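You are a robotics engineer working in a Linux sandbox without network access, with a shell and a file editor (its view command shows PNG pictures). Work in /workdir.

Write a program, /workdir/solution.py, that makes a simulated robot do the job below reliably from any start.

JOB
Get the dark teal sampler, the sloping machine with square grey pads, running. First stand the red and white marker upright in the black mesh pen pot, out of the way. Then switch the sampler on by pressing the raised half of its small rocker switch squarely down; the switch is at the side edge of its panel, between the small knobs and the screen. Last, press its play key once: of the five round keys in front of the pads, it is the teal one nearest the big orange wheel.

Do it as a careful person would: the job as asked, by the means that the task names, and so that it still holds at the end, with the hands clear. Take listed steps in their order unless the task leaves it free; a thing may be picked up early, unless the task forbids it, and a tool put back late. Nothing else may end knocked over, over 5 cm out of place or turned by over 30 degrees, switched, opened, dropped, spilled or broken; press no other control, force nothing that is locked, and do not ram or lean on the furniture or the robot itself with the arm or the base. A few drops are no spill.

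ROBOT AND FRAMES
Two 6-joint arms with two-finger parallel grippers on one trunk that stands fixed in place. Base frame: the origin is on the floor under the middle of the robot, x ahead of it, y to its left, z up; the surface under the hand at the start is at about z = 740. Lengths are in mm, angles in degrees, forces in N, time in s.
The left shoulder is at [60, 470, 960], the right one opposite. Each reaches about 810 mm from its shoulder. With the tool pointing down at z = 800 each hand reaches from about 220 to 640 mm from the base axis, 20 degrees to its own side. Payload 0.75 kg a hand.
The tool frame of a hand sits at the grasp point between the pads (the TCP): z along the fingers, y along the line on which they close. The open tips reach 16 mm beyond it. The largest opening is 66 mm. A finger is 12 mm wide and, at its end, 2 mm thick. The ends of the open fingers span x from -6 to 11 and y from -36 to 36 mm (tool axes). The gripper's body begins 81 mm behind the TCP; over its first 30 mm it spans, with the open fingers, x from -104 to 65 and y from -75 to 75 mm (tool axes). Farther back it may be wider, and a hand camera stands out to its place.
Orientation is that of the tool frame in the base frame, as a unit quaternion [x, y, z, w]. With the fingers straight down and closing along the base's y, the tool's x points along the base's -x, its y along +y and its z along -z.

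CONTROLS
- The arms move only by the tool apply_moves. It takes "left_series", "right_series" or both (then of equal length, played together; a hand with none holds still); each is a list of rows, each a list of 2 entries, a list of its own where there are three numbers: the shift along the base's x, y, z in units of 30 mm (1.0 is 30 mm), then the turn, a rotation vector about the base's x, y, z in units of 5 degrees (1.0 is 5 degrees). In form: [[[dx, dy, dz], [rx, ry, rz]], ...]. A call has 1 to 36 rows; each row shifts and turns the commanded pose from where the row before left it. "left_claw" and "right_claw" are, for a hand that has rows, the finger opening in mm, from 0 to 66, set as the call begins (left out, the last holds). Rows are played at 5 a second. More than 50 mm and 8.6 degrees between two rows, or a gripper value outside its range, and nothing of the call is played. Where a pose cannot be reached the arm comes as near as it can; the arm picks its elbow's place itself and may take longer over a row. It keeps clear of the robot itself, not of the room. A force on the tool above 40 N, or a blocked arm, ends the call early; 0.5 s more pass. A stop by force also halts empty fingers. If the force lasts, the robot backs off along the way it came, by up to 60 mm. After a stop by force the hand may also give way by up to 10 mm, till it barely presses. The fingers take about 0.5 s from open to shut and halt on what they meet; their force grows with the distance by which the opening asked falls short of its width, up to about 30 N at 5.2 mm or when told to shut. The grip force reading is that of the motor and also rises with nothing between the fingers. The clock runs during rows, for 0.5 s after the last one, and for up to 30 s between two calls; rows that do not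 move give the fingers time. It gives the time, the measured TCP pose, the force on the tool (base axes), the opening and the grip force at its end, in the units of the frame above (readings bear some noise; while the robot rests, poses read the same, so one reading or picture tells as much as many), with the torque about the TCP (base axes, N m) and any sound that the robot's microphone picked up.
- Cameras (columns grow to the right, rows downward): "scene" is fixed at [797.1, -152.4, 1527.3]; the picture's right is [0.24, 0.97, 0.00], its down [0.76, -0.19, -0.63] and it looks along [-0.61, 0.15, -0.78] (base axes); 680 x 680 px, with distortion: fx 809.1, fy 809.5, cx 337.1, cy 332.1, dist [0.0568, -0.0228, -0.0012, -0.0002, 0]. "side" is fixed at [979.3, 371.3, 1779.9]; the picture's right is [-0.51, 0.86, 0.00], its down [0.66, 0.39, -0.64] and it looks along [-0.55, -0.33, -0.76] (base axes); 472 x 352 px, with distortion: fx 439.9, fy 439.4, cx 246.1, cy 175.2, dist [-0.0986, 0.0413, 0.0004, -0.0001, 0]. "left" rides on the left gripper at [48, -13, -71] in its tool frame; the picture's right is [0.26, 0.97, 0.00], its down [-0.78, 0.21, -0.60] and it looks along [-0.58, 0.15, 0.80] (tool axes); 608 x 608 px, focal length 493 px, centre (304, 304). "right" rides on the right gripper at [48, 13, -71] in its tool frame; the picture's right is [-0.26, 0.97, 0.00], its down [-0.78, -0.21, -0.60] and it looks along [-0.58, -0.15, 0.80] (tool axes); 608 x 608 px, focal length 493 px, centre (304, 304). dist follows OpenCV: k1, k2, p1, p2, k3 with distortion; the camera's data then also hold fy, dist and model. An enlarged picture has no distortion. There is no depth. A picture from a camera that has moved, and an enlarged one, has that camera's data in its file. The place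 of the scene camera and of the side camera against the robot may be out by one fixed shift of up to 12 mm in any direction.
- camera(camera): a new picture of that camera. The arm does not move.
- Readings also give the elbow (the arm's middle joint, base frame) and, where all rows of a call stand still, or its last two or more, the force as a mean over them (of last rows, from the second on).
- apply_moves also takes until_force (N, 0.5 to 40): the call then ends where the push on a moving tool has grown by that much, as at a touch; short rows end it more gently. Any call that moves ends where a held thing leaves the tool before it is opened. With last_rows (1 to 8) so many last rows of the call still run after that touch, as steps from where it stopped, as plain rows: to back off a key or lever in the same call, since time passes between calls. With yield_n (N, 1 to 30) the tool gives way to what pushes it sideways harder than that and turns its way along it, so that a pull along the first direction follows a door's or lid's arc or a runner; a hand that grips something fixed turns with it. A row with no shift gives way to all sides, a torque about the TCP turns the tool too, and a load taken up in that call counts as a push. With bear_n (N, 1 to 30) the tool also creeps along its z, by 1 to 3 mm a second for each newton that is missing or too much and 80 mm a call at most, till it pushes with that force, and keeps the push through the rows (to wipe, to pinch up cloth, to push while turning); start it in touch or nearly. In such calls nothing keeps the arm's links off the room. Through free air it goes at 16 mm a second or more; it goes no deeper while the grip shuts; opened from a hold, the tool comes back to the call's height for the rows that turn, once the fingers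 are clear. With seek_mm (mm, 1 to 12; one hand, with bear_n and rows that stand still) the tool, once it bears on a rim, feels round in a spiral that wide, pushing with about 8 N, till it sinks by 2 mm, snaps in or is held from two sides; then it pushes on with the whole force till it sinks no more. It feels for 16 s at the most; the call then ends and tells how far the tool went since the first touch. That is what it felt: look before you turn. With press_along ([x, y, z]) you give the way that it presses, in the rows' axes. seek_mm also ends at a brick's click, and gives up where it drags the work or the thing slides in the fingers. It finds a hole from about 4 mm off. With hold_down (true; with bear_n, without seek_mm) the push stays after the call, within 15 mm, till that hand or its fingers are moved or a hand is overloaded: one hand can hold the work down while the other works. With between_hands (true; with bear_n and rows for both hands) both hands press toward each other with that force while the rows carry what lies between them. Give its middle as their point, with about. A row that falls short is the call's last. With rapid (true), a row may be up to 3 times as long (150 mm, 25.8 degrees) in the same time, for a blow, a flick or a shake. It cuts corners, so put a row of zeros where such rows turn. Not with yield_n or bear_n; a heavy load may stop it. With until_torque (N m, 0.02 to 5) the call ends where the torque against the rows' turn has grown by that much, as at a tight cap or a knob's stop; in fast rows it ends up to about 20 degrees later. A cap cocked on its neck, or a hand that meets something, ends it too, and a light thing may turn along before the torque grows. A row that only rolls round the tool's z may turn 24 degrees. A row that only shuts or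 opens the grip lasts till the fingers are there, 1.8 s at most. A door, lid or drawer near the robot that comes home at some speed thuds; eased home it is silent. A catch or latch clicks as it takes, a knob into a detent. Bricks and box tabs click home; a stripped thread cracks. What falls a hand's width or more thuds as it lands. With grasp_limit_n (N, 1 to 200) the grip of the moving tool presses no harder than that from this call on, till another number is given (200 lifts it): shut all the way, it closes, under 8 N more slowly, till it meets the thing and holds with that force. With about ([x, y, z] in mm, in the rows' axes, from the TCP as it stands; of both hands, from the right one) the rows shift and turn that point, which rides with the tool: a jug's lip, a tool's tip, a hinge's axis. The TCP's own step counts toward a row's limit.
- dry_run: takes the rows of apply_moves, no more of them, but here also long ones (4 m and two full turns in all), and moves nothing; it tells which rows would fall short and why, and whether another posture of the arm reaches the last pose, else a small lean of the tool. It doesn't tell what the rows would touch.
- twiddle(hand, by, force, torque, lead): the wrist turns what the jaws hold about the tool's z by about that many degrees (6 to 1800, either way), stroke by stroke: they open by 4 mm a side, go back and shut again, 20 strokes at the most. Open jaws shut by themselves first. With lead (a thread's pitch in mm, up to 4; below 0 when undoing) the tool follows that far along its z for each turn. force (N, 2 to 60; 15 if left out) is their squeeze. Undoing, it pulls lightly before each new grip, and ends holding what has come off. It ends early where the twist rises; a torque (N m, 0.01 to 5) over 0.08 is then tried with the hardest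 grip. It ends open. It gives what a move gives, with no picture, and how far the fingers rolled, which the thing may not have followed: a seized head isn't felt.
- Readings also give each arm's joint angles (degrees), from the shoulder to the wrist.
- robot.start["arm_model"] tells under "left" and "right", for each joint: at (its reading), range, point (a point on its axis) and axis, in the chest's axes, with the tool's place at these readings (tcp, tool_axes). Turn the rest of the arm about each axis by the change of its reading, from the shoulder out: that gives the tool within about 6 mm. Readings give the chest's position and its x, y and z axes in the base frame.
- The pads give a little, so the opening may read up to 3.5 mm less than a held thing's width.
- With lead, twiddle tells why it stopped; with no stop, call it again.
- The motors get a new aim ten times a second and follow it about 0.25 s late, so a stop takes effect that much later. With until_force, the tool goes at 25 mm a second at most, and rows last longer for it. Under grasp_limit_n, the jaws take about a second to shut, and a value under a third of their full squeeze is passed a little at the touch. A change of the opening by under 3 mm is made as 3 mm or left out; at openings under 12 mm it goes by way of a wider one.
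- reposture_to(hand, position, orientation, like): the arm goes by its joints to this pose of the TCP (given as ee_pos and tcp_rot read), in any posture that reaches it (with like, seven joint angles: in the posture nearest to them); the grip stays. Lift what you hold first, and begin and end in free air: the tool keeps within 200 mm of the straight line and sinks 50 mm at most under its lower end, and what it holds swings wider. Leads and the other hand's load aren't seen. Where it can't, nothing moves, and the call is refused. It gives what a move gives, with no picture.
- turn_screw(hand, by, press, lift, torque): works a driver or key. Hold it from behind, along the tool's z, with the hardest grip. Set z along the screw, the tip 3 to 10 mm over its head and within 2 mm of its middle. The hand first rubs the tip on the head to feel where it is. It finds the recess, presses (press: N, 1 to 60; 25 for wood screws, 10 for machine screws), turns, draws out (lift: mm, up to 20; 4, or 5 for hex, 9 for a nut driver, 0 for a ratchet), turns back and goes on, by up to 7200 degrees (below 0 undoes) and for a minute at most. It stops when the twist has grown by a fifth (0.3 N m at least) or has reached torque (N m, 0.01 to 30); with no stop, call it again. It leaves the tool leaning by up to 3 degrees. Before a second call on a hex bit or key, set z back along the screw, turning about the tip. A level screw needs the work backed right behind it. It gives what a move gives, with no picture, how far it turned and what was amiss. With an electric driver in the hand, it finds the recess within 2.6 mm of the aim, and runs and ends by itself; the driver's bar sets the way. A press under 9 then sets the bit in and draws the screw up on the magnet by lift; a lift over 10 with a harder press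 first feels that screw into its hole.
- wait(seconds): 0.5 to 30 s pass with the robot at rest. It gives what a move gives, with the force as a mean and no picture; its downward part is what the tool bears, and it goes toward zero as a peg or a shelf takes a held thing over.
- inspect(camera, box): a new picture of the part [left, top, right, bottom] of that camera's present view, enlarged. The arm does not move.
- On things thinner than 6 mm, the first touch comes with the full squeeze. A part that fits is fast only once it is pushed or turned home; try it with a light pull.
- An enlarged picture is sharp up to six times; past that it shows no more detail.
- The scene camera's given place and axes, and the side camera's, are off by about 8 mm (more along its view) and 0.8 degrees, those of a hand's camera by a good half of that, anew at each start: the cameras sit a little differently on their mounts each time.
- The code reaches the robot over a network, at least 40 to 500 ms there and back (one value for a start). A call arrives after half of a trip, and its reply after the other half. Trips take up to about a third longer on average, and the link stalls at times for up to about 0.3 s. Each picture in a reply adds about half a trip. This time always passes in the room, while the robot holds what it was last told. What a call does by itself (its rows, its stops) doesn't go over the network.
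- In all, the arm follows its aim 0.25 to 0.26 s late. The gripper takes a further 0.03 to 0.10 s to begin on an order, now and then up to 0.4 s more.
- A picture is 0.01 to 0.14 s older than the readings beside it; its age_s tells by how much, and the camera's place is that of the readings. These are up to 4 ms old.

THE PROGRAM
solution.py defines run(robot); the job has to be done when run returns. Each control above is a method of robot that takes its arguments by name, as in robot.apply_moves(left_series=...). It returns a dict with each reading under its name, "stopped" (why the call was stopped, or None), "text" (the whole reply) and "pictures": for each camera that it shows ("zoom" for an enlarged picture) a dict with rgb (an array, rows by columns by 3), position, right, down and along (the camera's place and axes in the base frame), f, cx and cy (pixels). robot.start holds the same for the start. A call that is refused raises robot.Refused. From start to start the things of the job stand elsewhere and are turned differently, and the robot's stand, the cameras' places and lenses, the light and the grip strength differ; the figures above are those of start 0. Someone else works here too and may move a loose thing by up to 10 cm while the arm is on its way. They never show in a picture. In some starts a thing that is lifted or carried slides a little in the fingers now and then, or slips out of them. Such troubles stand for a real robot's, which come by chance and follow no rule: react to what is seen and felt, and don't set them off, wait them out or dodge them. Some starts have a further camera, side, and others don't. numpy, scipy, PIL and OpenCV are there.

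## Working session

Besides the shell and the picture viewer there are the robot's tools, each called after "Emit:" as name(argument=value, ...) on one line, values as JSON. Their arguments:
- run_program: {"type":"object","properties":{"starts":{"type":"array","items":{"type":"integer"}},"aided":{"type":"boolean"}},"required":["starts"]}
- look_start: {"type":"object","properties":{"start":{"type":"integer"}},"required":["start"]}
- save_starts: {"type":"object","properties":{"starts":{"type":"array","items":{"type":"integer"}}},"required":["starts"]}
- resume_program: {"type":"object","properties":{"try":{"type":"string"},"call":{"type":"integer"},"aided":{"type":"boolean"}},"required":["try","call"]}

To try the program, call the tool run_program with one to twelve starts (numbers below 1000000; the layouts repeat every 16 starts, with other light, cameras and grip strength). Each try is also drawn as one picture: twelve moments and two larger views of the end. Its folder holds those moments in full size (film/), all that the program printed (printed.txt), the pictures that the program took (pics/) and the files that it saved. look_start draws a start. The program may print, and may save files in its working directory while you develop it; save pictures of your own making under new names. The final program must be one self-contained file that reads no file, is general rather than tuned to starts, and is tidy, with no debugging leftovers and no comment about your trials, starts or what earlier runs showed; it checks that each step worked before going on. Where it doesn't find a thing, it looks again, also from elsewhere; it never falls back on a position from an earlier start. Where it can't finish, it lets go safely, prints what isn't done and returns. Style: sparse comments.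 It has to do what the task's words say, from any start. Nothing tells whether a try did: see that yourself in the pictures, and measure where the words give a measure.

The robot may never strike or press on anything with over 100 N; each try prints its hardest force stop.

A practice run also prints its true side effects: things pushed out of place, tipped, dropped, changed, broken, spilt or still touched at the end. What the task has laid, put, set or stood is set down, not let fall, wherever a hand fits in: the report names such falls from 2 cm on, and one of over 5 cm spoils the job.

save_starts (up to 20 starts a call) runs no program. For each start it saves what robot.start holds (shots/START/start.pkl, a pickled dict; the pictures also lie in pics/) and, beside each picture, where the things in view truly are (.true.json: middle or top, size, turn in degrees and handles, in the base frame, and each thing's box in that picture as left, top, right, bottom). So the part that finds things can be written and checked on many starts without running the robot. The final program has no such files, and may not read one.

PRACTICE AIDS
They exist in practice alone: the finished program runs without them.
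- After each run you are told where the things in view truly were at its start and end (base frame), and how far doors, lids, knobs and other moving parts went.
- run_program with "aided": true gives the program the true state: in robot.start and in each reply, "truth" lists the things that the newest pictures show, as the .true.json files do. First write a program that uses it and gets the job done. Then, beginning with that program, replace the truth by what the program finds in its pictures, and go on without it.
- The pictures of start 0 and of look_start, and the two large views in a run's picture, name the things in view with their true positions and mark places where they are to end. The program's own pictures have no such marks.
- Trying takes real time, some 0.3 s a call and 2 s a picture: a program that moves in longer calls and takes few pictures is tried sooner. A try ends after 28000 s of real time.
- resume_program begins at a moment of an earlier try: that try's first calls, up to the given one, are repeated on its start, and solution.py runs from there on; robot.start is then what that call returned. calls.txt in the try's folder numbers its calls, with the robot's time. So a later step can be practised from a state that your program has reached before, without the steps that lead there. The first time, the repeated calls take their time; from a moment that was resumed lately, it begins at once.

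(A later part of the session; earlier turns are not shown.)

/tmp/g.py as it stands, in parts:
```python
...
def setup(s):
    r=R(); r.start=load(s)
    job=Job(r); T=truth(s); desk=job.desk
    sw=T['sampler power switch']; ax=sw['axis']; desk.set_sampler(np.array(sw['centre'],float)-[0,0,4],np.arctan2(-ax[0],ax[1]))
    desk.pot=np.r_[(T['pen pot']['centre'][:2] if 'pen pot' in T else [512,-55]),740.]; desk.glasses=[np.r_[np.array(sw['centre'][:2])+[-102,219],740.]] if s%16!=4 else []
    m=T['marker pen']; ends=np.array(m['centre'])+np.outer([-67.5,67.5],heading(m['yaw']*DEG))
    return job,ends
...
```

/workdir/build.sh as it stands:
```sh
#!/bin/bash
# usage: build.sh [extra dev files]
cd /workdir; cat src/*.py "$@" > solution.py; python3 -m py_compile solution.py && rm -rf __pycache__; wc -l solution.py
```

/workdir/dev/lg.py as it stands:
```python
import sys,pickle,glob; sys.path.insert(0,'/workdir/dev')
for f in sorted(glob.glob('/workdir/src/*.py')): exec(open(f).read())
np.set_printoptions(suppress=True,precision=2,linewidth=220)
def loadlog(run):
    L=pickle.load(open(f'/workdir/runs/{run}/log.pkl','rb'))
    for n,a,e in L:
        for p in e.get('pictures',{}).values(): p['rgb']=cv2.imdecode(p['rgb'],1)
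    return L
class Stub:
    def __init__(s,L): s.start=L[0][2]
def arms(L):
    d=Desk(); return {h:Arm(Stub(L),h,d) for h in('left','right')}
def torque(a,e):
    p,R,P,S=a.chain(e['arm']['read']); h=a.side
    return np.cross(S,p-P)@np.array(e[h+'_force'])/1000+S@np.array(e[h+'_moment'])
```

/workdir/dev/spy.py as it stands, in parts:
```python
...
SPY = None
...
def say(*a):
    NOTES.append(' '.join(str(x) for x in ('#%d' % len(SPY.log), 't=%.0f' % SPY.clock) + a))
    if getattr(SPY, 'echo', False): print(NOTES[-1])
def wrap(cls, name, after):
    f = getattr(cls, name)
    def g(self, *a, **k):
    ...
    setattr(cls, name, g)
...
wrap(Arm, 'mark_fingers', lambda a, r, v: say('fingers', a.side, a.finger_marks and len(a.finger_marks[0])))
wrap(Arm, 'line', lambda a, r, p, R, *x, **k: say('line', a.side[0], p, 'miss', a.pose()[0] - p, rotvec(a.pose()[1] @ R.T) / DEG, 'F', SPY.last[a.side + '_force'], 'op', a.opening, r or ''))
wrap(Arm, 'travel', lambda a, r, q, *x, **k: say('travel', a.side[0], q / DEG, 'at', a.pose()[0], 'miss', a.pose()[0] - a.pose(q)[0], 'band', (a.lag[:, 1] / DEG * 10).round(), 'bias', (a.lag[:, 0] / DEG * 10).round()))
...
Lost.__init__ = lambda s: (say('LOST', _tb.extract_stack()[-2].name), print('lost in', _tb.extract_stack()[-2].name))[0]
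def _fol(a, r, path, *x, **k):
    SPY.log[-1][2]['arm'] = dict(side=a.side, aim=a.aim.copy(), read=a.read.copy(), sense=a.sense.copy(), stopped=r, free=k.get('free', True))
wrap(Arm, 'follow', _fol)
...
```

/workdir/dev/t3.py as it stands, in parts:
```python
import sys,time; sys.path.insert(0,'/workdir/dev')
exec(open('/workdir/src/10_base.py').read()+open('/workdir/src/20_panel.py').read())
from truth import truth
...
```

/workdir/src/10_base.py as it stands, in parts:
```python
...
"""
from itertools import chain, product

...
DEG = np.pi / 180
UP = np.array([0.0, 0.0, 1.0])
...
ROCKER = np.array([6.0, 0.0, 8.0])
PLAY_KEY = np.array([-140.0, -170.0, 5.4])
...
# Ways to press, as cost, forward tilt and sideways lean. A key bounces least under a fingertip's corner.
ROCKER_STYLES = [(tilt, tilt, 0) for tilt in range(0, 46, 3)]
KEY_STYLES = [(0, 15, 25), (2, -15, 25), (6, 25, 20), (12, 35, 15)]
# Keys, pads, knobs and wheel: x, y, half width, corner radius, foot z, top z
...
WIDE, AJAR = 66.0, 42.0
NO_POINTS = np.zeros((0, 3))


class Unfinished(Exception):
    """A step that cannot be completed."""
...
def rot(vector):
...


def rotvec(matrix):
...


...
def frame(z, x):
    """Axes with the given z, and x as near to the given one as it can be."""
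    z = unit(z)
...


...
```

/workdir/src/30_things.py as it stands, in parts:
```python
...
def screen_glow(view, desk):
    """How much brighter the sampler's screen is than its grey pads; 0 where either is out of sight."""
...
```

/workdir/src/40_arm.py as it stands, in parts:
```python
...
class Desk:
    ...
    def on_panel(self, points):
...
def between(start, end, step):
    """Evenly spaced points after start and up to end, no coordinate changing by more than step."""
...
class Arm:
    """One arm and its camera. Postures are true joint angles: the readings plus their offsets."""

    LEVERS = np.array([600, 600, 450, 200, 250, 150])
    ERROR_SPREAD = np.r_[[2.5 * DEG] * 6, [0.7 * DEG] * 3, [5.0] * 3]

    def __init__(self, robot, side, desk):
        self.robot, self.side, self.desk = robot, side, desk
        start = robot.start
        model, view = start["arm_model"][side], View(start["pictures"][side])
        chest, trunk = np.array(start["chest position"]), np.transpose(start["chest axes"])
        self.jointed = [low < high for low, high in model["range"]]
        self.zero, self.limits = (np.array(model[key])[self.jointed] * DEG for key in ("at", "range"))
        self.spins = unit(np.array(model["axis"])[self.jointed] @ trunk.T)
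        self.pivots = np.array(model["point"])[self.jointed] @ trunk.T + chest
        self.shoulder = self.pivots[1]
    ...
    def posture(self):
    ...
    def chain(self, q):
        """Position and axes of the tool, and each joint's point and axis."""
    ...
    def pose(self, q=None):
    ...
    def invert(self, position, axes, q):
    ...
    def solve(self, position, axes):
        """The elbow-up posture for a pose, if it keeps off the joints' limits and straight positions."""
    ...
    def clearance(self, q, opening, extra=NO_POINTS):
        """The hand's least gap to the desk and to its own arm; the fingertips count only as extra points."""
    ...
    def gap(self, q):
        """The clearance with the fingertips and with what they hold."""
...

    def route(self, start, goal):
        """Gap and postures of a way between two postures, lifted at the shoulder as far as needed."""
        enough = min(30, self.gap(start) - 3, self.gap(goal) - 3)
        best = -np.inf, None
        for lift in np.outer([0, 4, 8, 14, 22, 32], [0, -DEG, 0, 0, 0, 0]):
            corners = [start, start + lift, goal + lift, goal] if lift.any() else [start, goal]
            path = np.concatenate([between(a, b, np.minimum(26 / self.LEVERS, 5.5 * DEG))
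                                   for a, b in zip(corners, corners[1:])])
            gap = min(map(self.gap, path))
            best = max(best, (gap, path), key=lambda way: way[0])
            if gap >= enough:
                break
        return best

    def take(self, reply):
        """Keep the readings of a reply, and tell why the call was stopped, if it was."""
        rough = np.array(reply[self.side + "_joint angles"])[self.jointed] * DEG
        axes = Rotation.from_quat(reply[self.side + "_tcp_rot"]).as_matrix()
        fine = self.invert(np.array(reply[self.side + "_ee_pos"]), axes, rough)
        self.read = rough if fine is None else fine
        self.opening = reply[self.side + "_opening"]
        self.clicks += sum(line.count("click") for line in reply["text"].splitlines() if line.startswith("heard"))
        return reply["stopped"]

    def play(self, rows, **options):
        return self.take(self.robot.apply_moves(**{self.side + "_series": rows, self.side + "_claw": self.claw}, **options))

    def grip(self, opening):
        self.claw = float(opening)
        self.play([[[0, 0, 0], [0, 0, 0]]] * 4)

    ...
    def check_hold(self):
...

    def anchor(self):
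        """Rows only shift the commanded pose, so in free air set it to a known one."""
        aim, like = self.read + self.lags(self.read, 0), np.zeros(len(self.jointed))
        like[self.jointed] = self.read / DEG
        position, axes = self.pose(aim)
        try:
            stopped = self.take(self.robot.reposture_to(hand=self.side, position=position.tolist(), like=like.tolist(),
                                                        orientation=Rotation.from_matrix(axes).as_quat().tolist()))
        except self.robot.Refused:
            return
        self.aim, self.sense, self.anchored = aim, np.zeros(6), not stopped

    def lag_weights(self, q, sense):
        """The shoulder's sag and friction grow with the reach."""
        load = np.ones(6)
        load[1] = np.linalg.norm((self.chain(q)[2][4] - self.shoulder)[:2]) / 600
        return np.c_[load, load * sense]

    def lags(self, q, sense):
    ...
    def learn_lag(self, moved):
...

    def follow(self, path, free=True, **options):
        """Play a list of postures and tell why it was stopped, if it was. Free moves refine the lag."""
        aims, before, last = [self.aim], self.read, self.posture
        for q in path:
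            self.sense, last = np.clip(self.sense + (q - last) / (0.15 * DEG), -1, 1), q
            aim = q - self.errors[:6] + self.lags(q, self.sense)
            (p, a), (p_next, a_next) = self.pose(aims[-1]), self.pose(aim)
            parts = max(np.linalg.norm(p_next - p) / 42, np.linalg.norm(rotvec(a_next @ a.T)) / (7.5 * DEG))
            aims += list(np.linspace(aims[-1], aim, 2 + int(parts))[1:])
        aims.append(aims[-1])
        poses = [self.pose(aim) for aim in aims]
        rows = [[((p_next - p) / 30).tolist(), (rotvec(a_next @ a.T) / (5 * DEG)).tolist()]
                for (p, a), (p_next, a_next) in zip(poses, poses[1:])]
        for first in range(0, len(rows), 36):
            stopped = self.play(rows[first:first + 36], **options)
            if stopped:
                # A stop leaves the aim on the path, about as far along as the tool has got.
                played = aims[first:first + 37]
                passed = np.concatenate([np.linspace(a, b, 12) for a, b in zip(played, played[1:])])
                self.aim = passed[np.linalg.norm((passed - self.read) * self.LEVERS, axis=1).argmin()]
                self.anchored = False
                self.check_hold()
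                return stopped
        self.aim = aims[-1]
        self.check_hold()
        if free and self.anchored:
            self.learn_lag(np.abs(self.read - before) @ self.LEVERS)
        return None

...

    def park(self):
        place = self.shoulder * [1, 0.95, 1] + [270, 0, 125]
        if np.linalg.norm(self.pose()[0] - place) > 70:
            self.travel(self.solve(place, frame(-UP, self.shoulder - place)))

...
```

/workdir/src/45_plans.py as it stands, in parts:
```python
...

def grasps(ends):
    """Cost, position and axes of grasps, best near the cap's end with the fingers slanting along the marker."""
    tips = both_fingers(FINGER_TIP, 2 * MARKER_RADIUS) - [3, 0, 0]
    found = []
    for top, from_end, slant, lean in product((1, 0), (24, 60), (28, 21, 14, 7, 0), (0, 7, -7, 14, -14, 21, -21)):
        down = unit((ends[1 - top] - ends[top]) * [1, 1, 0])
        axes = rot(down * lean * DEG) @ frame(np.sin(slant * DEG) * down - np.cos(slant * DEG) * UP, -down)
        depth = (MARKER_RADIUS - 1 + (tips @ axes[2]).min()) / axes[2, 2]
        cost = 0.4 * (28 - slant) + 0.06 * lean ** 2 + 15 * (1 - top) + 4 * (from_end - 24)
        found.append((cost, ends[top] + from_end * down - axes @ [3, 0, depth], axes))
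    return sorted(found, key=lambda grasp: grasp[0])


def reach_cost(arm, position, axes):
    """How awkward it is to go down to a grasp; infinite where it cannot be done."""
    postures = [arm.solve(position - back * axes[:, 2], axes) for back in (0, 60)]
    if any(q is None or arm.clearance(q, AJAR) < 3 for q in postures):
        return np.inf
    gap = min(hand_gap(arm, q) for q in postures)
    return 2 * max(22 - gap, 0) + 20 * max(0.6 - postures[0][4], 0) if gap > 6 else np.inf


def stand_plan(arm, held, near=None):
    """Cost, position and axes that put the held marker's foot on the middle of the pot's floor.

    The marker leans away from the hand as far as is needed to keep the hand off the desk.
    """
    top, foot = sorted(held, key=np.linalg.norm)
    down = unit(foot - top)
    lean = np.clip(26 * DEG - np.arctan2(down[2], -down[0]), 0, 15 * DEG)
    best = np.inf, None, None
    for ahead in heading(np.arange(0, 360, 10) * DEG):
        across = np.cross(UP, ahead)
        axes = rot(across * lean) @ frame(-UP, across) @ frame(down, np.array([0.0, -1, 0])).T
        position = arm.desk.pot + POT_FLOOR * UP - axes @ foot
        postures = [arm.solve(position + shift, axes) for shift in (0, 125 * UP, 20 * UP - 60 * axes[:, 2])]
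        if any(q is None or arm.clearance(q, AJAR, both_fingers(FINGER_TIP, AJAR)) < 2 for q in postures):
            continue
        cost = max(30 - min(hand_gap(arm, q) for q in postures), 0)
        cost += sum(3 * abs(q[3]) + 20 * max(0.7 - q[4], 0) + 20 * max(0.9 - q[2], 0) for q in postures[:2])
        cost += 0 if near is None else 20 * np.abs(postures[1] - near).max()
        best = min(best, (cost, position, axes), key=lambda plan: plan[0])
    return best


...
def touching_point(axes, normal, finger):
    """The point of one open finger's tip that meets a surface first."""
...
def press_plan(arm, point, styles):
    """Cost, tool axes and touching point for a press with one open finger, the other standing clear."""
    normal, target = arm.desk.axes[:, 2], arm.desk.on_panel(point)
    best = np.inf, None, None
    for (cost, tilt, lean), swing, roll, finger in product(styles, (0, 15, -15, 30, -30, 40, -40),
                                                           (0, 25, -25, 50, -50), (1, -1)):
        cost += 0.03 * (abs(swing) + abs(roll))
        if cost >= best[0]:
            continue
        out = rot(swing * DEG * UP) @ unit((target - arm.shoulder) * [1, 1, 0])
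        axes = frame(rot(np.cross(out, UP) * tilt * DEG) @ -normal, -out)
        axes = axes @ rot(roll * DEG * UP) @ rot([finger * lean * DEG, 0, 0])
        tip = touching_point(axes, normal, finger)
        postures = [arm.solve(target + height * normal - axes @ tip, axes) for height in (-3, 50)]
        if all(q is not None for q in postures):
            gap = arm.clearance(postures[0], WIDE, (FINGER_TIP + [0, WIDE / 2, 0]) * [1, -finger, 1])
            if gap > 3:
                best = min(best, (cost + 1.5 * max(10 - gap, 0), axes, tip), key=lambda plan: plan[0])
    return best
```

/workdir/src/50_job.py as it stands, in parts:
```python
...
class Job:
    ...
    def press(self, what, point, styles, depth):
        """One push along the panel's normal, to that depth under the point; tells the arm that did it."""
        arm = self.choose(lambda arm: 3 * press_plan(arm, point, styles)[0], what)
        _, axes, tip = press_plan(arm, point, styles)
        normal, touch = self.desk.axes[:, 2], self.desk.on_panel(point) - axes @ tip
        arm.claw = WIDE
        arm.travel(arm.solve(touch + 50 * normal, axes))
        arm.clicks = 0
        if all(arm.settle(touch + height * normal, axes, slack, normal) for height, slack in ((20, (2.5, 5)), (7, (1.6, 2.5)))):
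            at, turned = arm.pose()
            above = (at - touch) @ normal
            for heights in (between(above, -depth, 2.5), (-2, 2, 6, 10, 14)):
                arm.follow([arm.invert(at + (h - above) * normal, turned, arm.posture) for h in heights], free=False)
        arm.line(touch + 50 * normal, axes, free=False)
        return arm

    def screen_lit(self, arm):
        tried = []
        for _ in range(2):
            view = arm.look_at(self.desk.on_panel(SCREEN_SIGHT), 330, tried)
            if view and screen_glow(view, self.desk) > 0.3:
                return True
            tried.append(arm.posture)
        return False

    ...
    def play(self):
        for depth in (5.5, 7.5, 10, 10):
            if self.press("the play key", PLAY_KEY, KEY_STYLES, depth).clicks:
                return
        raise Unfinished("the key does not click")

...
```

```bash
cd /workdir; cat > dev/fr3.py <<'EOF'
from lg import *
L=loadlog('023_start6'); A=arms(L); a=A['left']
for i,(n,args,e) in enumerate(L):
    if i>=63 and 'left_joint angles' in e:
        print(i+1,n,np.array(e['left_joint angles']),e['left_force'],np.array(e['left_ee_pos']), (np.array(args['left_series'][:4]).reshape(-1,6)[:,:3]*30).round(0).tolist() if 'left_series' in args else '')
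        if e['stopped']: print('     ',e['stopped'])
EOF
cd dev; python3 fr3.py
```

```text
64 apply_moves [ 46.4  58.6   0.   37.3 -21.3  67.2  71.7] [6.8, -7.9, 4.9] [553.3  48.9 856.6] [[-0.0, 2.0, -19.0], [2.0, 1.0, -10.0], [2.0, 0.0, -10.0], [0.0, 0.0, 0.0]]
65 apply_moves [ 46.3  59.6   0.   35.4 -21.   68.   71.2] [-18.2, 18.4, 0.5] [555.1  48.  855.4] [[2.0, -3.0, 6.0], [0.0, 0.0, 0.0]]
66 apply_moves [ 46.1  60.    0.   35.7 -21.   66.7  71.3] [5.8, -7.0, 5.9] [558.5  47.6 850.3] [[2.0, 1.0, -11.0], [0.0, 0.0, 0.0]]
67 apply_moves [ 46.   59.2   0.   36.7 -21.1  66.3  71.6] [-21.9, 22.4, -2.3] [558.7  49.2 853.9] [[2.0, -2.0, 33.0], [0.0, 0.0, 0.0]]
      stopped in row 2 (left hand): the force on the tool passed its limit at 40 N (the readings are from after the stop); the commanded pose is now the measured one
68 apply_moves [ 46.   59.3   0.   37.5 -21.3  65.5  71.7] [10.6, -10.8, 2.2] [558.2  49.6 848.6] [[-2.0, 1.0, -5.0], [0.0, 0.0, 0.0]]
69 apply_moves [ 45.8  59.7   0.   38.7 -21.6  63.3  72.6] [11.3, -11.5, 5.1] [560.8  49.7 839.3] [[1.0, 0.0, 0.0], [0.0, 0.0, -2.0], [0.0, 0.0, -2.0], [0.0, 0.0, -2.0]]
70 apply_moves [ 46.1  57.9   0.   35.7 -20.9  66.7  71.3] [14.1, -13.7, -5.9] [560.5  45.2 874.4] [[0.0, -3.0, 13.0], [2.0, -4.0, 37.0], [-1.0, -1.0, 6.0], [-1.0, -0.0, 4.0]]
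71 apply_moves [ 46.4  56.3   0.   32.6 -20.2  71.9  69.3] [-4.2, 5.4, -8.6] [554.2  45.7 905.6] [[-3.0, -2.0, 28.0], [-4.0, 2.0, 4.0], [0.0, 0.0, 0.0]]
72 reposture_to [ 46.4  56.2   0.   31.9 -20.1  72.1  69.2] [3.7, -3.0, -1.0] [555.   44.7 910.2] 
73 apply_moves [ 46.4  54.5   0.   33.7 -19.4  70.1  73.5] [-10.7, 11.0, -1.0] [554.5  40.2 920.8] [[-1.0, -8.0, 24.0], [-1.0, -7.0, 6.0], [-1.0, -7.0, 6.0], [-1.0, -6.0, 6.0]]
      stopped in row 3 (left hand): the force on the tool passed its limit at 40 N (the readings are from after the stop); the commanded pose is now the measured one
74 reposture_to [ 46.4  54.3   0.   32.9 -19.2  70.6  73.3] [-18.1, 19.3, -7.4] [554.8  39.6 926.5] 
75 apply_moves [ 46.4  52.4   0.   35.4 -18.5  67.8  77.5] [-17.9, 19.8, -3.2] [554.3  35.2 934.4] [[-2.0, -7.0, 25.0], [-1.0, -7.0, 5.0], [-1.0, -6.0, 6.0], [-2.0, -6.0, 6.0]]
      stopped in row 3 (left hand): the force on the tool passed its limit at 40 N (the readings are from after the stop); the commanded pose is now the measured one
76 reposture_to [ 46.4  52.7   0.   35.  -18.4  68.4  76.9] [-2.8, 2.1, -3.7] [554.1  35.7 934. ] 
77 apply_moves [ 46.5  51.7   0.   35.5 -17.7  66.8  80.5] [-17.0, 17.3, -3.6] [554.4  30.8 943.1] [[-2.0, -6.0, 18.0], [-1.0, -6.0, 5.0], [-2.0, -6.0, 5.0], [-2.0, -6.0, 6.0]]
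      stopped in row 3 (left hand): the force on the tool passed its limit at 40 N (the readings are from after the stop); the commanded pose is now the measured one
78 reposture_to [ 46.5  51.6   0.   35.2 -17.5  67.2  80.3] [-16.1, 16.3, -7.7] [554.2  30.9 945.7] 
79 apply_moves [ 46.5  50.4   0.   36.1 -16.6  65.6  84.2] [-11.7, 12.3, -0.8] [553.4  26.3 954. ] [[-3.0, -6.0, 21.0], [-2.0, -6.0, 5.0], [-2.0, -6.0, 5.0], [-2.0, -5.0, 5.0]]
      stopped in row 3 (left hand): the force on the tool passed its limit at 40 N (the readings are from after the stop); the commanded pose is now the measured one
80 reposture_to [ 46.5  50.4   0.   35.9 -16.5  65.7  84.1] [-14.8, 15.6, -8.1] [553.3  26.2 956.2] 
81 apply_moves [  5.2 -25.9   0.  102.    0.4  92.5  -2.7] [1.5, 0.4, 5.3] [ 312.4  445.7 1131.8] [[-1.0, 1.0, 23.0], [-1.0, 1.0, 23.0], [-2.0, 2.0, 26.0], [-3.0, 3.0, 26.0]]
82 apply_moves [  5.3 -16.4   0.  102.2   0.4  92.7  -2.7] [-3.6, -0.6, -2.6] [ 335.7  443.4 1086.5] [[7.0, -1.0, -10.0], [6.0, -1.0, -11.0], [6.0, -0.0, -11.0], [5.0, -0.0, -11.0]]
```

```bash
cd /workdir; cat > dev/fr2.py <<'EOF'
from lg import *
for run in sys.argv[1:]:
    L=loadlog(run); A=arms(L)
    for side in A:
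        a=A[side]; D=[e for n,_,e in L if 'arm' in e and e['arm']['side']==side and e['arm']['free'] and not e['arm']['stopped']]
        if len(D)<10: continue
        for mode in ('pinv','wrist','full','d.05','d.1','d.2'):
            X=[];Y=[]
            for e in D:
                p,R,P,S=a.chain(e['arm']['read']); s=e['arm']['sense']
                Jp=np.cross(S,p-P)/1000
                if mode=='pinv': M=np.linalg.pinv(Jp)
                elif mode=='wrist': M=np.linalg.pinv(np.cross(S,P[4]-P)/1000)
                elif mode=='full': M=np.linalg.inv(np.c_[Jp,S])[:3]
                else:
                    J=np.c_[Jp,S]; M=np.linalg.solve(J.T@J+float(mode[1:])**2*np.eye(6),J.T)[:3]
                X.append(np.c_[M*s,M[:,1:3]]); Y.append(e[side+'_force'])
            X=np.concatenate(X);Y=np.concatenate(Y); c=np.linalg.lstsq(X,Y,rcond=None)[0]
            print(run,side[0],mode,c,'res %.1f of %.1f'%(np.std(Y-X@c),np.std(Y)))
EOF
cd dev; python3 fr2.py 023_start6 023_start12 023_start13 023_start5
```

```text
023_start6 l pinv [   -0.45    -1.48    -6.4      1.16     1.06 -1327.59     0.68     2.06] res 6.7 of 13.0
023_start6 l wrist [   -0.05    -2.33    -1.56  2249.23     0.   -4702.41     0.74    -0.15] res 4.0 of 13.0
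023_start6 l full [-0.14 -2.37 -1.38 -0.8  -0.36  0.56  0.93 -0.04] res 4.1 of 13.0
023_start6 l d.05 [-0.14 -2.7  -2.39 -1.35 -0.65  0.53  1.15  0.38] res 4.2 of 13.0
023_start6 l d.1 [-0.11 -2.99 -4.72 -1.88 -1.1   0.41  1.4   1.34] res 5.6 of 13.0
023_start6 l d.2 [ -0.13  -3.69 -11.04  -1.59  -1.15   0.01   1.75   3.88] res 7.7 of 13.0
023_start12 l pinv [ -0.26  -2.29  -4.79   0.04   1.13 118.64   0.82   0.23] res 7.1 of 12.1
023_start12 l wrist [  -0.19   -2.86   -1.21 -858.63   -0.    820.4     0.79   -0.72] res 5.1 of 12.1
023_start12 l full [-0.16 -2.79 -1.07  0.52 -0.43  0.02  0.7  -0.75] res 4.9 of 12.1
023_start12 l d.05 [-0.2  -3.27 -1.78  0.17 -0.83 -0.04  0.94 -0.56] res 5.5 of 12.1
023_start12 l d.1 [-0.2  -3.6  -3.56 -0.13 -1.2  -0.01  1.16  0.11] res 6.6 of 12.1
023_start12 l d.2 [-0.18 -4.28 -9.18 -0.07 -1.27 -0.08  1.59  2.03] res 7.8 of 12.1
023_start12 r pinv [ -0.46  -3.08  -4.6   -1.26   0.16 255.7   -0.15   0.62] res 5.3 of 9.6
023_start12 r wrist [   -0.3     -3.      -1.8   5502.84    -0.   -1013.91     0.34    -0.09] res 2.7 of 9.6
023_start12 r full [-0.55 -3.26 -1.1   0.47  0.29 -0.09  0.14 -0.31] res 3.1 of 9.6
023_start12 r d.05 [-0.53 -3.59 -1.41  0.41  0.12 -0.11  0.26 -0.1 ] res 3.3 of 9.6
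023_start12 r d.1 [-0.54 -4.09 -2.4   0.46 -0.25 -0.18  0.5   0.48] res 4.0 of 9.6
023_start12 r d.2 [-0.75 -4.99 -6.35  1.05 -0.74 -0.34  0.92  2.37] res 4.9 of 9.6
023_start13 l pinv [    0.08    -2.2     -4.34    -0.03    -0.14 -1594.61     0.26     0.15] res 3.6 of 9.0
023_start13 l wrist [  -0.19   -2.46   -1.51 3864.56    0.   -408.86    0.32   -0.02] res 1.6 of 9.0
023_start13 l full [-0.21 -2.49 -1.44 -0.28 -0.02  0.04  0.41  0.04] res 1.6 of 9.0
023_start13 l d.05 [-0.23 -2.76 -1.79 -0.12 -0.13 -0.03  0.46  0.17] res 1.5 of 9.0
023_start13 l d.1 [-0.27 -3.27 -2.73  0.19 -0.17 -0.16  0.57  0.46] res 2.1 of 9.0
023_start13 l d.2 [-0.4  -4.42 -5.81  0.67  0.12 -0.29  0.86  1.19] res 3.5 of 9.0
023_start13 r pinv [  -0.56   -2.86   -4.22   -0.56   -0.82 -477.13    0.17    1.4 ] res 5.4 of 10.1
023_start13 r wrist [  -0.31   -3.27   -0.66 1461.67   -0.   -973.62    0.61   -0.46] res 4.4 of 10.1
023_start13 r full [-0.27 -3.42 -0.57 -0.34  0.09 -0.15  0.71 -0.31] res 4.4 of 10.1
023_start13 r d.05 [-0.32 -3.55 -1.32 -0.12  0.28  0.08  0.66  0.16] res 4.2 of 10.1
023_start13 r d.1 [-0.35 -3.87 -3.28  0.02  0.42  0.27  0.71  1.48] res 4.3 of 10.1
023_start13 r d.2 [-0.32 -4.74 -9.88  0.04  0.23  0.45  1.07  6.16] res 4.8 of 10.1
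023_start5 l pinv [   0.14   -2.42   -5.33    0.2     0.34 2103.13    0.16    1.35] res 4.6 of 11.1
023_start5 l wrist [  -0.21   -2.6    -1.49 3204.59    0.    234.8     0.51   -0.4 ] res 2.5 of 11.1
023_start5 l full [-0.14 -2.62 -1.45 -0.21 -0.52  0.14  0.7  -0.11] res 2.7 of 11.1
023_start5 l d.05 [-0.15 -3.02 -2.15 -0.17 -0.4  -0.06  0.72  0.17] res 2.0 of 11.1
023_start5 l d.1 [-0.19 -3.73 -3.73 -0.27 -0.35 -0.41  0.89  0.97] res 2.8 of 11.1
023_start5 l d.2 [-0.35 -5.03 -8.65 -0.69 -0.6  -0.73  1.46  3.29] res 4.6 of 11.1
023_start5 r pinv [ -0.17  -2.59  -7.93  -0.08   0.46 205.45  -0.3    2.74] res 3.3 of 11.2
023_start5 r wrist [   -0.37    -2.48    -1.83   634.15     0.   -1148.63     0.2     -0.21] res 1.8 of 11.2
023_start5 r full [-0.24 -2.67 -1.76 -0.19 -0.38  0.11  0.26 -0.06] res 1.7 of 11.2
023_start5 r d.05 [-0.28 -2.8  -2.41 -0.12 -0.44  0.02  0.27  0.37] res 1.8 of 11.2
023_start5 r d.1 [-0.33 -3.11 -4.21  0.04 -0.62 -0.07  0.31  1.49] res 2.3 of 11.2
023_start5 r d.2 [ -0.52  -4.   -10.82   0.44  -0.84  -0.14   0.44   5.3 ] res 3.2 of 11.2
```

```bash
cd /workdir; cp -r src dev/src_v1; python3 - <<'EOF'
import re
def sub(path, old, new):
    s=open(path).read(); assert s.count(old)==1,(path,old,s.count(old)); open(path,'w').write(s.replace(old,new))
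A='src/40_arm.py'
s=open(A).read()
i=s.index('    def route(self, start, goal):'); j=s.index('    def take(self, reply):')
s=s[:i]+'''    def route(self, goal):
        """A way through the joints to a posture, lifted at the shoulder as far as needed."""
        start = self.posture
        lead = [start] + [start + bend for bend in self.FOLD if start[2] < min(50 * DEG, goal[2] - 15 * DEG)]
        enough = min(30, self.gap(start) - 3, self.gap(goal) - 3)
        best = -np.inf, None
        for lift in np.outer([0, 4, 8, 14, 22, 32], [0, -DEG, 0, 0, 0, 0]):
            corners = lead + ([lead[-1] + lift, goal + lift, goal] if lift.any() else [goal])
            path = np.concatenate([between(a, b, np.minimum(26 / self.LEVERS, 5.5 * DEG))
                                   for a, b in zip(corners, corners[1:])])
            best = max(best, (min(map(self.gap, path)), path), key=lambda way: way[0])
            if best[0] >= enough:
                break
        if best[0] < min(0, self.gap(start) - 3):
            raise Unfinished(f"the {self.side} arm has no free way")
        return best[1]

    def straight(self, position, axes, step):
        """The postures on the tool's straight way to a pose."""
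        path, (start, turned) = [self.posture], self.pose()
        turn = rotvec(axes @ turned.T)
        count = 1 + int(max(np.linalg.norm(position - start) / step, np.linalg.norm(turn) / (4 * DEG)))
        for part in np.arange(1, count + 1) / count:
            path.append(self.invert(start + part * (position - start), rot(part * turn) @ turned, path[-1]))
            if path[-1] is None:
                raise Unfinished(f"the {self.side} arm cannot reach so far")
        return path[1:]

'''+s[j:]
i=s.index('    def anchor(self):'); j=s.index('    def lag_weights(')
s=s[:i]+'''    def anchor(self):
        """Rows only shift the commanded pose, so set it to a known one that leaves the arm where it is."""
        self.aim, self.sense = self.read + self.lags(self.read, 0), np.zeros(6)
        (position, axes), like = self.pose(self.aim), np.zeros(len(self.jointed))
        like[self.jointed] = self.read / DEG
        with suppress(self.robot.Refused):
            self.anchored = not self.take(self.robot.reposture_to(
                hand=self.side, position=position.tolist(), like=like.tolist(),
                orientation=Rotation.from_matrix(axes).as_quat().tolist()))

'''+s[j:]
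i=s.index('    def follow(self'); j=s.index('    def park(self):')
s=s[:i]+'''    def follow(self, path, free=True):
        """Play a list of postures and tell why it was stopped, if it was. Free moves refine the lag."""
        aims, before, last = [self.aim], self.read, self.posture
        for q in path:
            self.sense, last = np.clip(self.sense + (q - last) / (0.15 * DEG), -1, 1), q
            aim = q - self.errors[:6] + self.lags(q, self.sense)
            (p, a), (p_next, a_next) = self.pose(aims[-1]), self.pose(aim)
            parts = max(np.linalg.norm(p_next - p) / 42, np.linalg.norm(rotvec(a_next @ a.T)) / (7.5 * DEG))
            aims += list(np.linspace(aims[-1], aim, 2 + int(parts))[1:])
        self.aim, poses = aims[-1], [self.pose(aim) for aim in aims]
        rows = [[((p_next - p) / 30).tolist(), (rotvec(a_next @ a.T) / (5 * DEG)).tolist()]
                for (p, a), (p_next, a_next) in zip(poses, poses[1:])] + [STILL]
        for first in range(0, len(rows), 36):
            stopped = self.play(rows[first:first + 36])
            if stopped:
                self.anchored = False
                break
        self.check_hold()
        if free and self.anchored:
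            self.learn_lag(np.abs(self.read - before) @ self.LEVERS)
        return stopped

    def move(self, way, free=True):
        """Follow the way that a function gives, anew after a stop, which friction alone can cause."""
        for _ in range(6):
            if not self.anchored:
                self.anchor()
            stopped = self.follow(way(), free)
            if not stopped:
                return
        raise Unfinished(f"the {self.side} arm is held up ({stopped})")

    def travel(self, goal):
        if goal is None:
            raise Unfinished(f"the {self.side} arm cannot reach so far")
        self.move(lambda: self.route(goal))

    def line(self, position, axes, step=15, free=True):
        self.move(lambda: self.straight(position, axes, step), free)

    def settle(self, position, axes, slack, along=UP):
        """Repeat a straight move till the tool is within the slack across and along a direction."""
        for _ in range(7):
            self.line(position, axes)
            miss = self.pose()[0] - position
            if np.linalg.norm(np.cross(miss, along)) < slack[0] and abs(miss @ along) < slack[1]:
                return

    def poise(self, position, axes, normal):
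        """Come to rest just over a place. Steps that all go down leave the friction as it will be in a push."""
        for slack in (1.8, 2.2, 2.6, 3, 3.5):
            self.travel(self.solve(position + 50 * normal, axes))
            for height in (33, 19, 8):
                self.line(position + height * normal, axes)
            miss = self.pose()[0] - position
            if np.linalg.norm(np.cross(miss, normal)) < slack:
                return
        raise Unfinished(f"the {self.side} hand does not get into place")

'''+s[j:]
open(A,'w').write(s)
sub(A,'''    def play(self, rows, **options):
        return self.take(self.robot.apply_moves(**{self.side + "_series": rows, self.side + "_claw": self.claw}, **options))
''','''    def play(self, rows):
        return self.take(self.robot.apply_moves(**{self.side + "_series": rows, self.side + "_claw": self.claw}))
''')
sub(A,"self.play([[[0, 0, 0], [0, 0, 0]]] * 4)","self.play([STILL] * 4)")
sub(A,'''    ERROR_SPREAD = np.r_[[2.5 * DEG] * 6, [0.7 * DEG] * 3, [5.0] * 3]
''','''    ERROR_SPREAD = np.r_[[2.5 * DEG] * 6, [0.7 * DEG] * 3, [5.0] * 3]
    # A stretched arm reads its friction as a great force unless shoulder and elbow pull back in turn.
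    FOLD = np.array([(0, -19, -1, 0, 0, 0), (0, -17, 22, 0, 0, 0)]) * DEG
''')
B='src/10_base.py'
sub(B,"from itertools import chain, product","from contextlib import suppress\nfrom itertools import chain, product")
sub(B,"NO_POINTS = np.zeros((0, 3))","NO_POINTS = np.zeros((0, 3))\nSTILL = [[0, 0, 0], [0, 0, 0]]")
sub(B,"KEY_STYLES = [(0, 15, 25), (2, -15, 25), (6, 25, 20), (12, 35, 15)]","KEY_STYLES = [(0, 25, 22), (6, 15, 25), (9, -15, 25), (15, 35, 15)]")
sub(B,"ROCKER_STYLES = [(tilt, tilt, 0) for tilt in range(0, 46, 3)]","ROCKER_STYLES = [(0.6 * tilt, tilt, 0) for tilt in range(0, 46, 3)]")
P='src/45_plans.py'
sub(P,'''def grasps(ends):''','''def strain(q):
    """The cost of a nearly straight elbow or wrist."""
    return max(50 - q[2] / DEG, 0) + 0.35 * max(36 - q[4] / DEG, 0)


def grasps(ends):''')
sub(P,"return 2 * max(22 - gap, 0) + 20 * max(0.6 - postures[0][4], 0) if gap > 6 else np.inf","return 2 * max(22 - gap, 0) + strain(postures[0]) if gap > 6 else np.inf")
sub(P,"sum(3 * abs(q[3]) + 20 * max(0.7 - q[4], 0) + 20 * max(0.9 - q[2], 0) for q in postures[:2])","sum(3 * abs(q[3]) + strain(q) for q in postures[:2])")
sub(P,'''                best = min(best, (cost + 1.5 * max(10 - gap, 0), axes, tip), key=lambda plan: plan[0])''','''                cost += 1.5 * max(10 - gap, 0) + strain(postures[0])
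                best = min(best, (cost, axes, tip), key=lambda plan: plan[0])''')
J='src/50_job.py'
s=open(J).read()
i=s.index("        arm.travel(arm.solve(touch + 50 * normal, axes))"); j=s.index("    def screen_lit(")
s=s[:i]+'''        arm.clicks = 0
        arm.poise(touch, axes, normal)
        at, turned = arm.pose()
        arm.follow(arm.straight(at - ((at - touch) @ normal + depth) * normal, turned, 1), free=False)
        arm.line(at + ((arm.pose()[0] - at) @ normal + 23) * normal, turned, 6, free=False)
        arm.line(touch + 50 * normal, axes, free=False)
        return arm

'''+s[j:]
s=s.replace("screen_glow(view, self.desk) > 0.3","screen_glow(view, self.desk) > 0.4").replace("for depth in (5.5, 7.5, 10, 10)","for depth in (5, 7.5, 10, 10)")
open(J,'w').write(s)
EOF
./build.sh; cd dev; cat > g2.py <<'EOF'
from g import *
for s in (0,1,3,4,7,9):
    job,ends=setup(s); print('layout',s,job.desk.origin.round())
    for P,S in ((ROCKER,ROCKER_STYLES),(PLAY_KEY,KEY_STYLES)):
      for arm in job.arms:
        t=time.time(); c,A,tip=press_plan(arm,P,S)
        if A is None: continue
        n=job.desk.axes[:,2]; q=arm.solve(job.desk.on_panel(P)-A@tip,A); q2=arm.solve(job.desk.on_panel(P)+50*n-A@tip,A)
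        print('  ',arm.side[0],'cost %.1f'%c,(q/DEG).round(),'up elbow %.0f'%(q2[2]/DEG),'n in tool',n@A,'z in panel',A[:,2]@job.desk.axes,tip,'gap %.1f'%arm.clearance(q,WIDE),'%.1fs'%(time.time()-t))
EOF
python3 g2.py; python3 g.py | grep -v "^   " | cut -c1-200
```

```text
1252 solution.py
layout 0 [568.  17. 818.]
   l cost 21.8 [ 43.  54.  51. -16.  50.  73.] up elbow 49 n in tool [-0.27 -0.3  -0.91] z in panel [ 0.26 -0.31 -0.91] [  8.1 -33.   15.4] gap 7.1 0.6s
   r cost 33.1 [48. 57. 48. -8. 34.  8.] up elbow 48 n in tool [-0.59 -0.01 -0.81] z in panel [ 0.56  0.18 -0.81] [  8.1  -34.05  15.4 ] gap 7.0 1.2s
   r cost 3.3 [ 37.  31.  96. -36.  40.  61.] up elbow 95 n in tool [-0.38 -0.18 -0.91] z in panel [ 0.29 -0.31 -0.91] [ 8.1  34.87 15.4 ] gap 11.0 0.2s
layout 1 [618.  17. 818.]
   l cost 35.9 [ 41.  59.  45. -21.  43.  77.] up elbow 43 n in tool [-0.36 -0.4  -0.84] z in panel [ 0.37 -0.4  -0.84] [  8.1 -33.   15.4] gap 3.9 0.8s
   r cost 3.4 [ 34.  38.  83. -32.  45.  56.] up elbow 82 n in tool [-0.38 -0.17 -0.91] z in panel [ 0.27 -0.32 -0.91] [ 8.1  34.87 15.4 ] gap 10.5 0.2s
layout 3 [568. -33. 818.]
   l cost 38.9 [ 47.  60.  41. -19.  49.  74.] up elbow 38 n in tool [-0.33 -0.37 -0.87] z in panel [ 0.3  -0.4  -0.87] [  8.1 -33.   15.4] gap 3.4 0.8s
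   r cost 18.4 [ 47.  55.  50. -16.  45.   5.] up elbow 49 n in tool [-0.41 -0.19 -0.89] z in panel [ 0.45  0.01 -0.89] [  8.1  -33.25  15.4 ] gap 9.3 0.7s
   r cost 3.4 [ 32.  28. 102. -38.  37.  64.] up elbow 101 n in tool [-0.38 -0.17 -0.91] z in panel [ 0.26 -0.33 -0.91] [ 8.1  34.87 15.4 ] gap 10.0 0.2s
layout 4 [ 484. -389.  818.]
   r cost 4.2 [ 17.  23. 103.  -5.  47.   9.] up elbow 101 n in tool [-0.05 -0.   -1.  ] z in panel [ 0.05  0.03 -1.  ] [  4.3 -34.1  15.4] gap 8.4 0.3s
   r cost 7.2 [-21.  -4. 149.  33.  43. -83.] up elbow 146 n in tool [-0.23  0.31 -0.92] z in panel [-0.12  0.37 -0.92] [  7.78 -35.2   15.4 ] gap 13.3 0.3s
layout 7 [618. -33. 818.]
   r cost 31.9 [42. 57. 51. -9. 28.  9.] up elbow 51 n in tool [-0.63 -0.01 -0.78] z in panel [ 0.61  0.14 -0.78] [  8.1  -34.06  15.4 ] gap 6.2 1.2s
   r cost 3.4 [ 19.  34.  90.  34.  42. -58.] up elbow 89 n in tool [-0.38  0.17 -0.91] z in panel [ 0.25  0.34 -0.91] [  8.1  -34.87  15.4 ] gap 13.3 0.2s
layout 9 [618.  67. 818.]
   l cost 22.8 [ 42.  57.  49. -36.  53.  88.] up elbow 47 n in tool [-0.5  -0.22 -0.84] z in panel [ 0.51 -0.18 -0.84] [  8.1  -33.13  15.4 ] gap 10.1 0.7s
   r cost 3.3 [ 38.  43.  74. -31.  48.  53.] up elbow 73 n in tool [-0.38 -0.18 -0.91] z in panel [ 0.29 -0.3  -0.91] [ 8.1  34.87 15.4 ] gap 11.3 0.2s
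0 cost 24 slant 14 lean 14 capup 1 body 21 | place 4 az 80 0.7s   ||  cost 28 slant 21 lean 14 capup 1 body 21 | place 12 az 90 0.4s
1 cost 8 slant 14 lean 0 capup 1 body 50 | place 3 az 90 0.8s   ||  cost 46 slant 28 lean 0 capup 0 body 38 | place 26 az 90 0.4s
2 cost 49 slant 7 lean 7 capup 1 body 8 | place 10 az 90 0.8s   ||  regrasp 289 0.4s
3 cost 41 slant 14 lean 14 capup 1 body 12 | place 4 az 80 1.1s   ||  cost 49 slant 21 lean 14 capup 1 body 12 | place 11 az 100 0.3s
4 cost 10 slant 28 lean 7 capup 1 body 42 | place 7 az -10 0.4s   ||  cost 10 slant 21 lean 0 capup 1 body 55 | place 7 az -20 0.5s
5 cost 14 slant 14 lean -7 capup 1 body 42 | place 5 az 70 0.8s   ||  regrasp 253 0.4s
6 cost 23 slant 14 lean -7 capup 1 body 16 | place 2 az 90 1.2s   ||  cost 34 slant 28 lean -0 capup 0 body 21 | place 14 az 100 0.4s
7 cost 9 slant 14 lean -0 capup 1 body 41 | place 2 az 110 1.0s   ||  regrasp 285 0.3s
8 cost 51 slant 7 lean -7 capup 1 body 7 | place 10 az 80 0.8s   ||  cost 76 slant 28 lean 21 capup 0 body 12 | place 14 az 90 0.4s
9 cost 42 slant 14 lean 14 capup 1 body 12 | place 4 az 80 1.1s   ||  cost 87 slant 28 lean 21 capup 1 body 9 | place 34 az 80 0.2s
10 cost 11 slant 14 lean 0 capup 1 body 31 | place 5 az -150 0.8s   ||  cost 53 slant 7 lean -21 capup 1 body 49 | place 18 az 100 0.3s
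11 cost 15 slant 14 lean 7 capup 1 body 22 | place 6 az 60 1.0s   ||  regrasp 259 0.3s
12 cost 18 slant 28 lean 0 capup 0 body 27 | place 3 az 90 0.6s   ||  regrasp 267 0.3s
13 cost 26 slant 14 lean 0 capup 0 body 37 | place 6 az 60 0.8s   ||  cost 31 slant 14 lean 0 capup 0 body 37 | place 11 az 90 0.4s
14 cost 31 slant 14 lean -14 capup 1 body 17 | place 4 az 70 1.0s   ||  cost 63 slant 7 lean 14 capup 0 body 15 | place 14 az 100 0.5s
15 cost 19 slant 28 lean 0 capup 0 body 44 | place 4 az 70 1.1s   ||  cost 27 slant 21 lean 0 capup 0 body 44 | place 8 az 100 0.5s
```

```bash
cd /workdir; python3 - <<'EOF'
def sub(path, old, new):
    s=open(path).read(); assert s.count(old)==1,(path,old,s.count(old)); open(path,'w').write(s.replace(old,new))
P='src/45_plans.py'
s=open(P).read()
i=s.index("    for (cost, tilt, lean), swing, roll, finger"); j=s.index("        tip = touching_point(axes")
s=s[:i]+'''    square = frame(-normal, (arm.shoulder - target) * [1, 1, 0])
    for (cost, tilt, lean), swing, finger in product(styles, range(-84, 85, 12), (1, -1)):
        cost += 0.03 * abs(swing)
        if cost >= best[0]:
            continue
        axes = rot(swing * DEG * normal) @ square @ rot(np.array([finger * lean, -tilt, 0]) * DEG)
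'''+s[j:]
open(P,'w').write(s)
B='src/10_base.py'
sub(B,"ROCKER_STYLES = [(0.6 * tilt, tilt, 0) for tilt in range(0, 46, 3)]","ROCKER_STYLES = [(0.6 * np.hypot(*way), *way) for way in product(range(0, 46, 4), range(-24, 25, 6))]")
sub(B,"KEY_STYLES = [(0, 25, 22), (6, 15, 25), (9, -15, 25), (15, 35, 15)]","KEY_STYLES = [(0, 25, 21), (8, 15, 25), (11, -15, 25), (18, 35, 15)]")
EOF
./build.sh; cd dev; python3 g2.py; python3 - <<'EOF'
from g import *
n=np.array([0,0,1.]); out=np.array([1.,0,0])
axes = frame(rot(np.cross(out, UP) * 25 * DEG) @ -n, -out) @ rot([-22 * DEG, 0, 0]); print('exp n in tool',n@axes)
EOF
```

```text
1250 solution.py
layout 0 [568.  17. 818.]
   l cost 23.5 [ 46.  54.  52. -26.  51.  88.] up elbow 50 n in tool [-0.34 -0.3  -0.89] z in panel [ 0.37 -0.27 -0.89] [  8.1 -33.   15.4] gap 7.0 1.7s
   r cost 29.8 [47. 58. 45. -5. 39. -6.] up elbow 45 n in tool [-0.53 -0.1  -0.84] z in panel [ 0.5   0.19 -0.84] [  8.1  -33.66  15.4 ] gap 6.5 2.4s
   r cost 4.2 [ 24.  31.  98.  49.  38. -57.] up elbow 97 n in tool [-0.41  0.35 -0.84] z in panel [ 0.28  0.46 -0.84] [  8.1 -35.2  15.4] gap 10.4 0.1s
layout 1 [618.  17. 818.]
   l cost 39.3 [ 44.  61.  43. -35.  48.  82.] up elbow 41 n in tool [-0.52 -0.29 -0.8 ] z in panel [ 0.5  -0.33 -0.8 ] [  8.1 -33.   15.4] gap 4.5 1.6s
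   r cost 4.2 [ 22.  38.  85.  44.  42. -50.] up elbow 85 n in tool [-0.41  0.35 -0.84] z in panel [ 0.3   0.45 -0.84] [  8.1 -35.2  15.4] gap 10.4 0.1s
layout 3 [568. -33. 818.]
   l cost 37.2 [ 48.  60.  43. -24.  49.  86.] up elbow 40 n in tool [-0.33 -0.4  -0.85] z in panel [ 0.35 -0.38 -0.85] [  8.1 -33.   15.4] gap 4.0 1.6s
   r cost 17.4 [45. 54. 50. -6. 46. -5.] up elbow 49 n in tool [-0.41 -0.1  -0.91] z in panel [ 0.41  0.1  -0.91] [  8.1  -33.65  15.4 ] gap 8.6 1.5s
   r cost 4.2 [ 35.  28. 104. -53.  37.  62.] up elbow 103 n in tool [-0.41 -0.35 -0.84] z in panel [ 0.34 -0.42 -0.84] [ 8.1 35.2 15.4] gap 10.0 0.1s
layout 4 [ 484. -389.  818.]
   r cost 4.5 [ 17.  22. 104.  -5.  45.  10.] up elbow 102 n in tool [-0.07  0.   -1.  ] z in panel [ 0.06  0.04 -1.  ] [  4.64 -34.1   15.4 ] gap 8.6 0.6s
   r cost 6.0 [ -29.    4.  142.   29.   56. -116.] up elbow 140 n in tool [-0.41  0.35 -0.84] z in panel [-0.3   0.45 -0.84] [  8.1 -35.2  15.4] gap 10.4 0.1s
layout 7 [618. -33. 818.]
   r cost 30.9 [ 44.  60.  43. -18.  37.  16.] up elbow 43 n in tool [-0.59 -0.1  -0.8 ] z in panel [ 0.59  0.04 -0.8 ] [  8.1  -33.67  15.4 ] gap 8.7 2.2s
   r cost 4.2 [ 17.  34.  92.  47.  40. -54.] up elbow 91 n in tool [-0.41  0.35 -0.84] z in panel [ 0.34  0.42 -0.84] [  8.1 -35.2  15.4] gap 10.4 0.1s
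layout 9 [618.  67. 818.]
   l cost 22.4 [ 41.  57.  48. -32.  53.  79.] up elbow 46 n in tool [-0.47 -0.2  -0.86] z in panel [ 0.46 -0.2  -0.86] [  8.1  -33.22  15.4 ] gap 10.1 1.3s
   r cost 3.8 [ 38.  40.  81. -42.  37.  36.] up elbow 80 n in tool [-0.41 -0.35 -0.84] z in panel [ 0.46 -0.29 -0.84] [ 8.1 35.2 15.4] gap 10.4 0.1s
exp n in tool [-0.42  0.34 -0.84]
```

```bash
cd /workdir; python3 - <<'EOF'
s=open('dev/spy.py').read()
s=s.replace("wrap(Arm, 'line', lambda a, r, p, R, *x, **k: say('line', a.side[0], p, 'miss', a.pose()[0] - p, rotvec(a.pose()[1] @ R.T) / DEG, 'F', SPY.last[a.side + '_force'], 'op', a.opening, r or ''))",
"wrap(Arm, 'line', lambda a, r, p, R, *x, **k: say('line', a.side[0], p, 'miss', a.pose()[0] - p, rotvec(a.pose()[1] @ R.T) / DEG, 'F', SPY.last[a.side + '_force'], 'op', a.opening, 'el %.0f' % (a.posture[2] / DEG)))")
s=s.replace("def _fol(a, r, path, *x, **k):\n","def _fol(a, r, path, free=True):\n    if r: print('stop:', r[:70], 'elbow %.0f' % (a.posture[2] / DEG))\n").replace("free=k.get('free', True))","free=free)")
open('dev/spy.py','w').write(s)
EOF
./build.sh dev/spy.py
```

```text
1339 solution.py
```

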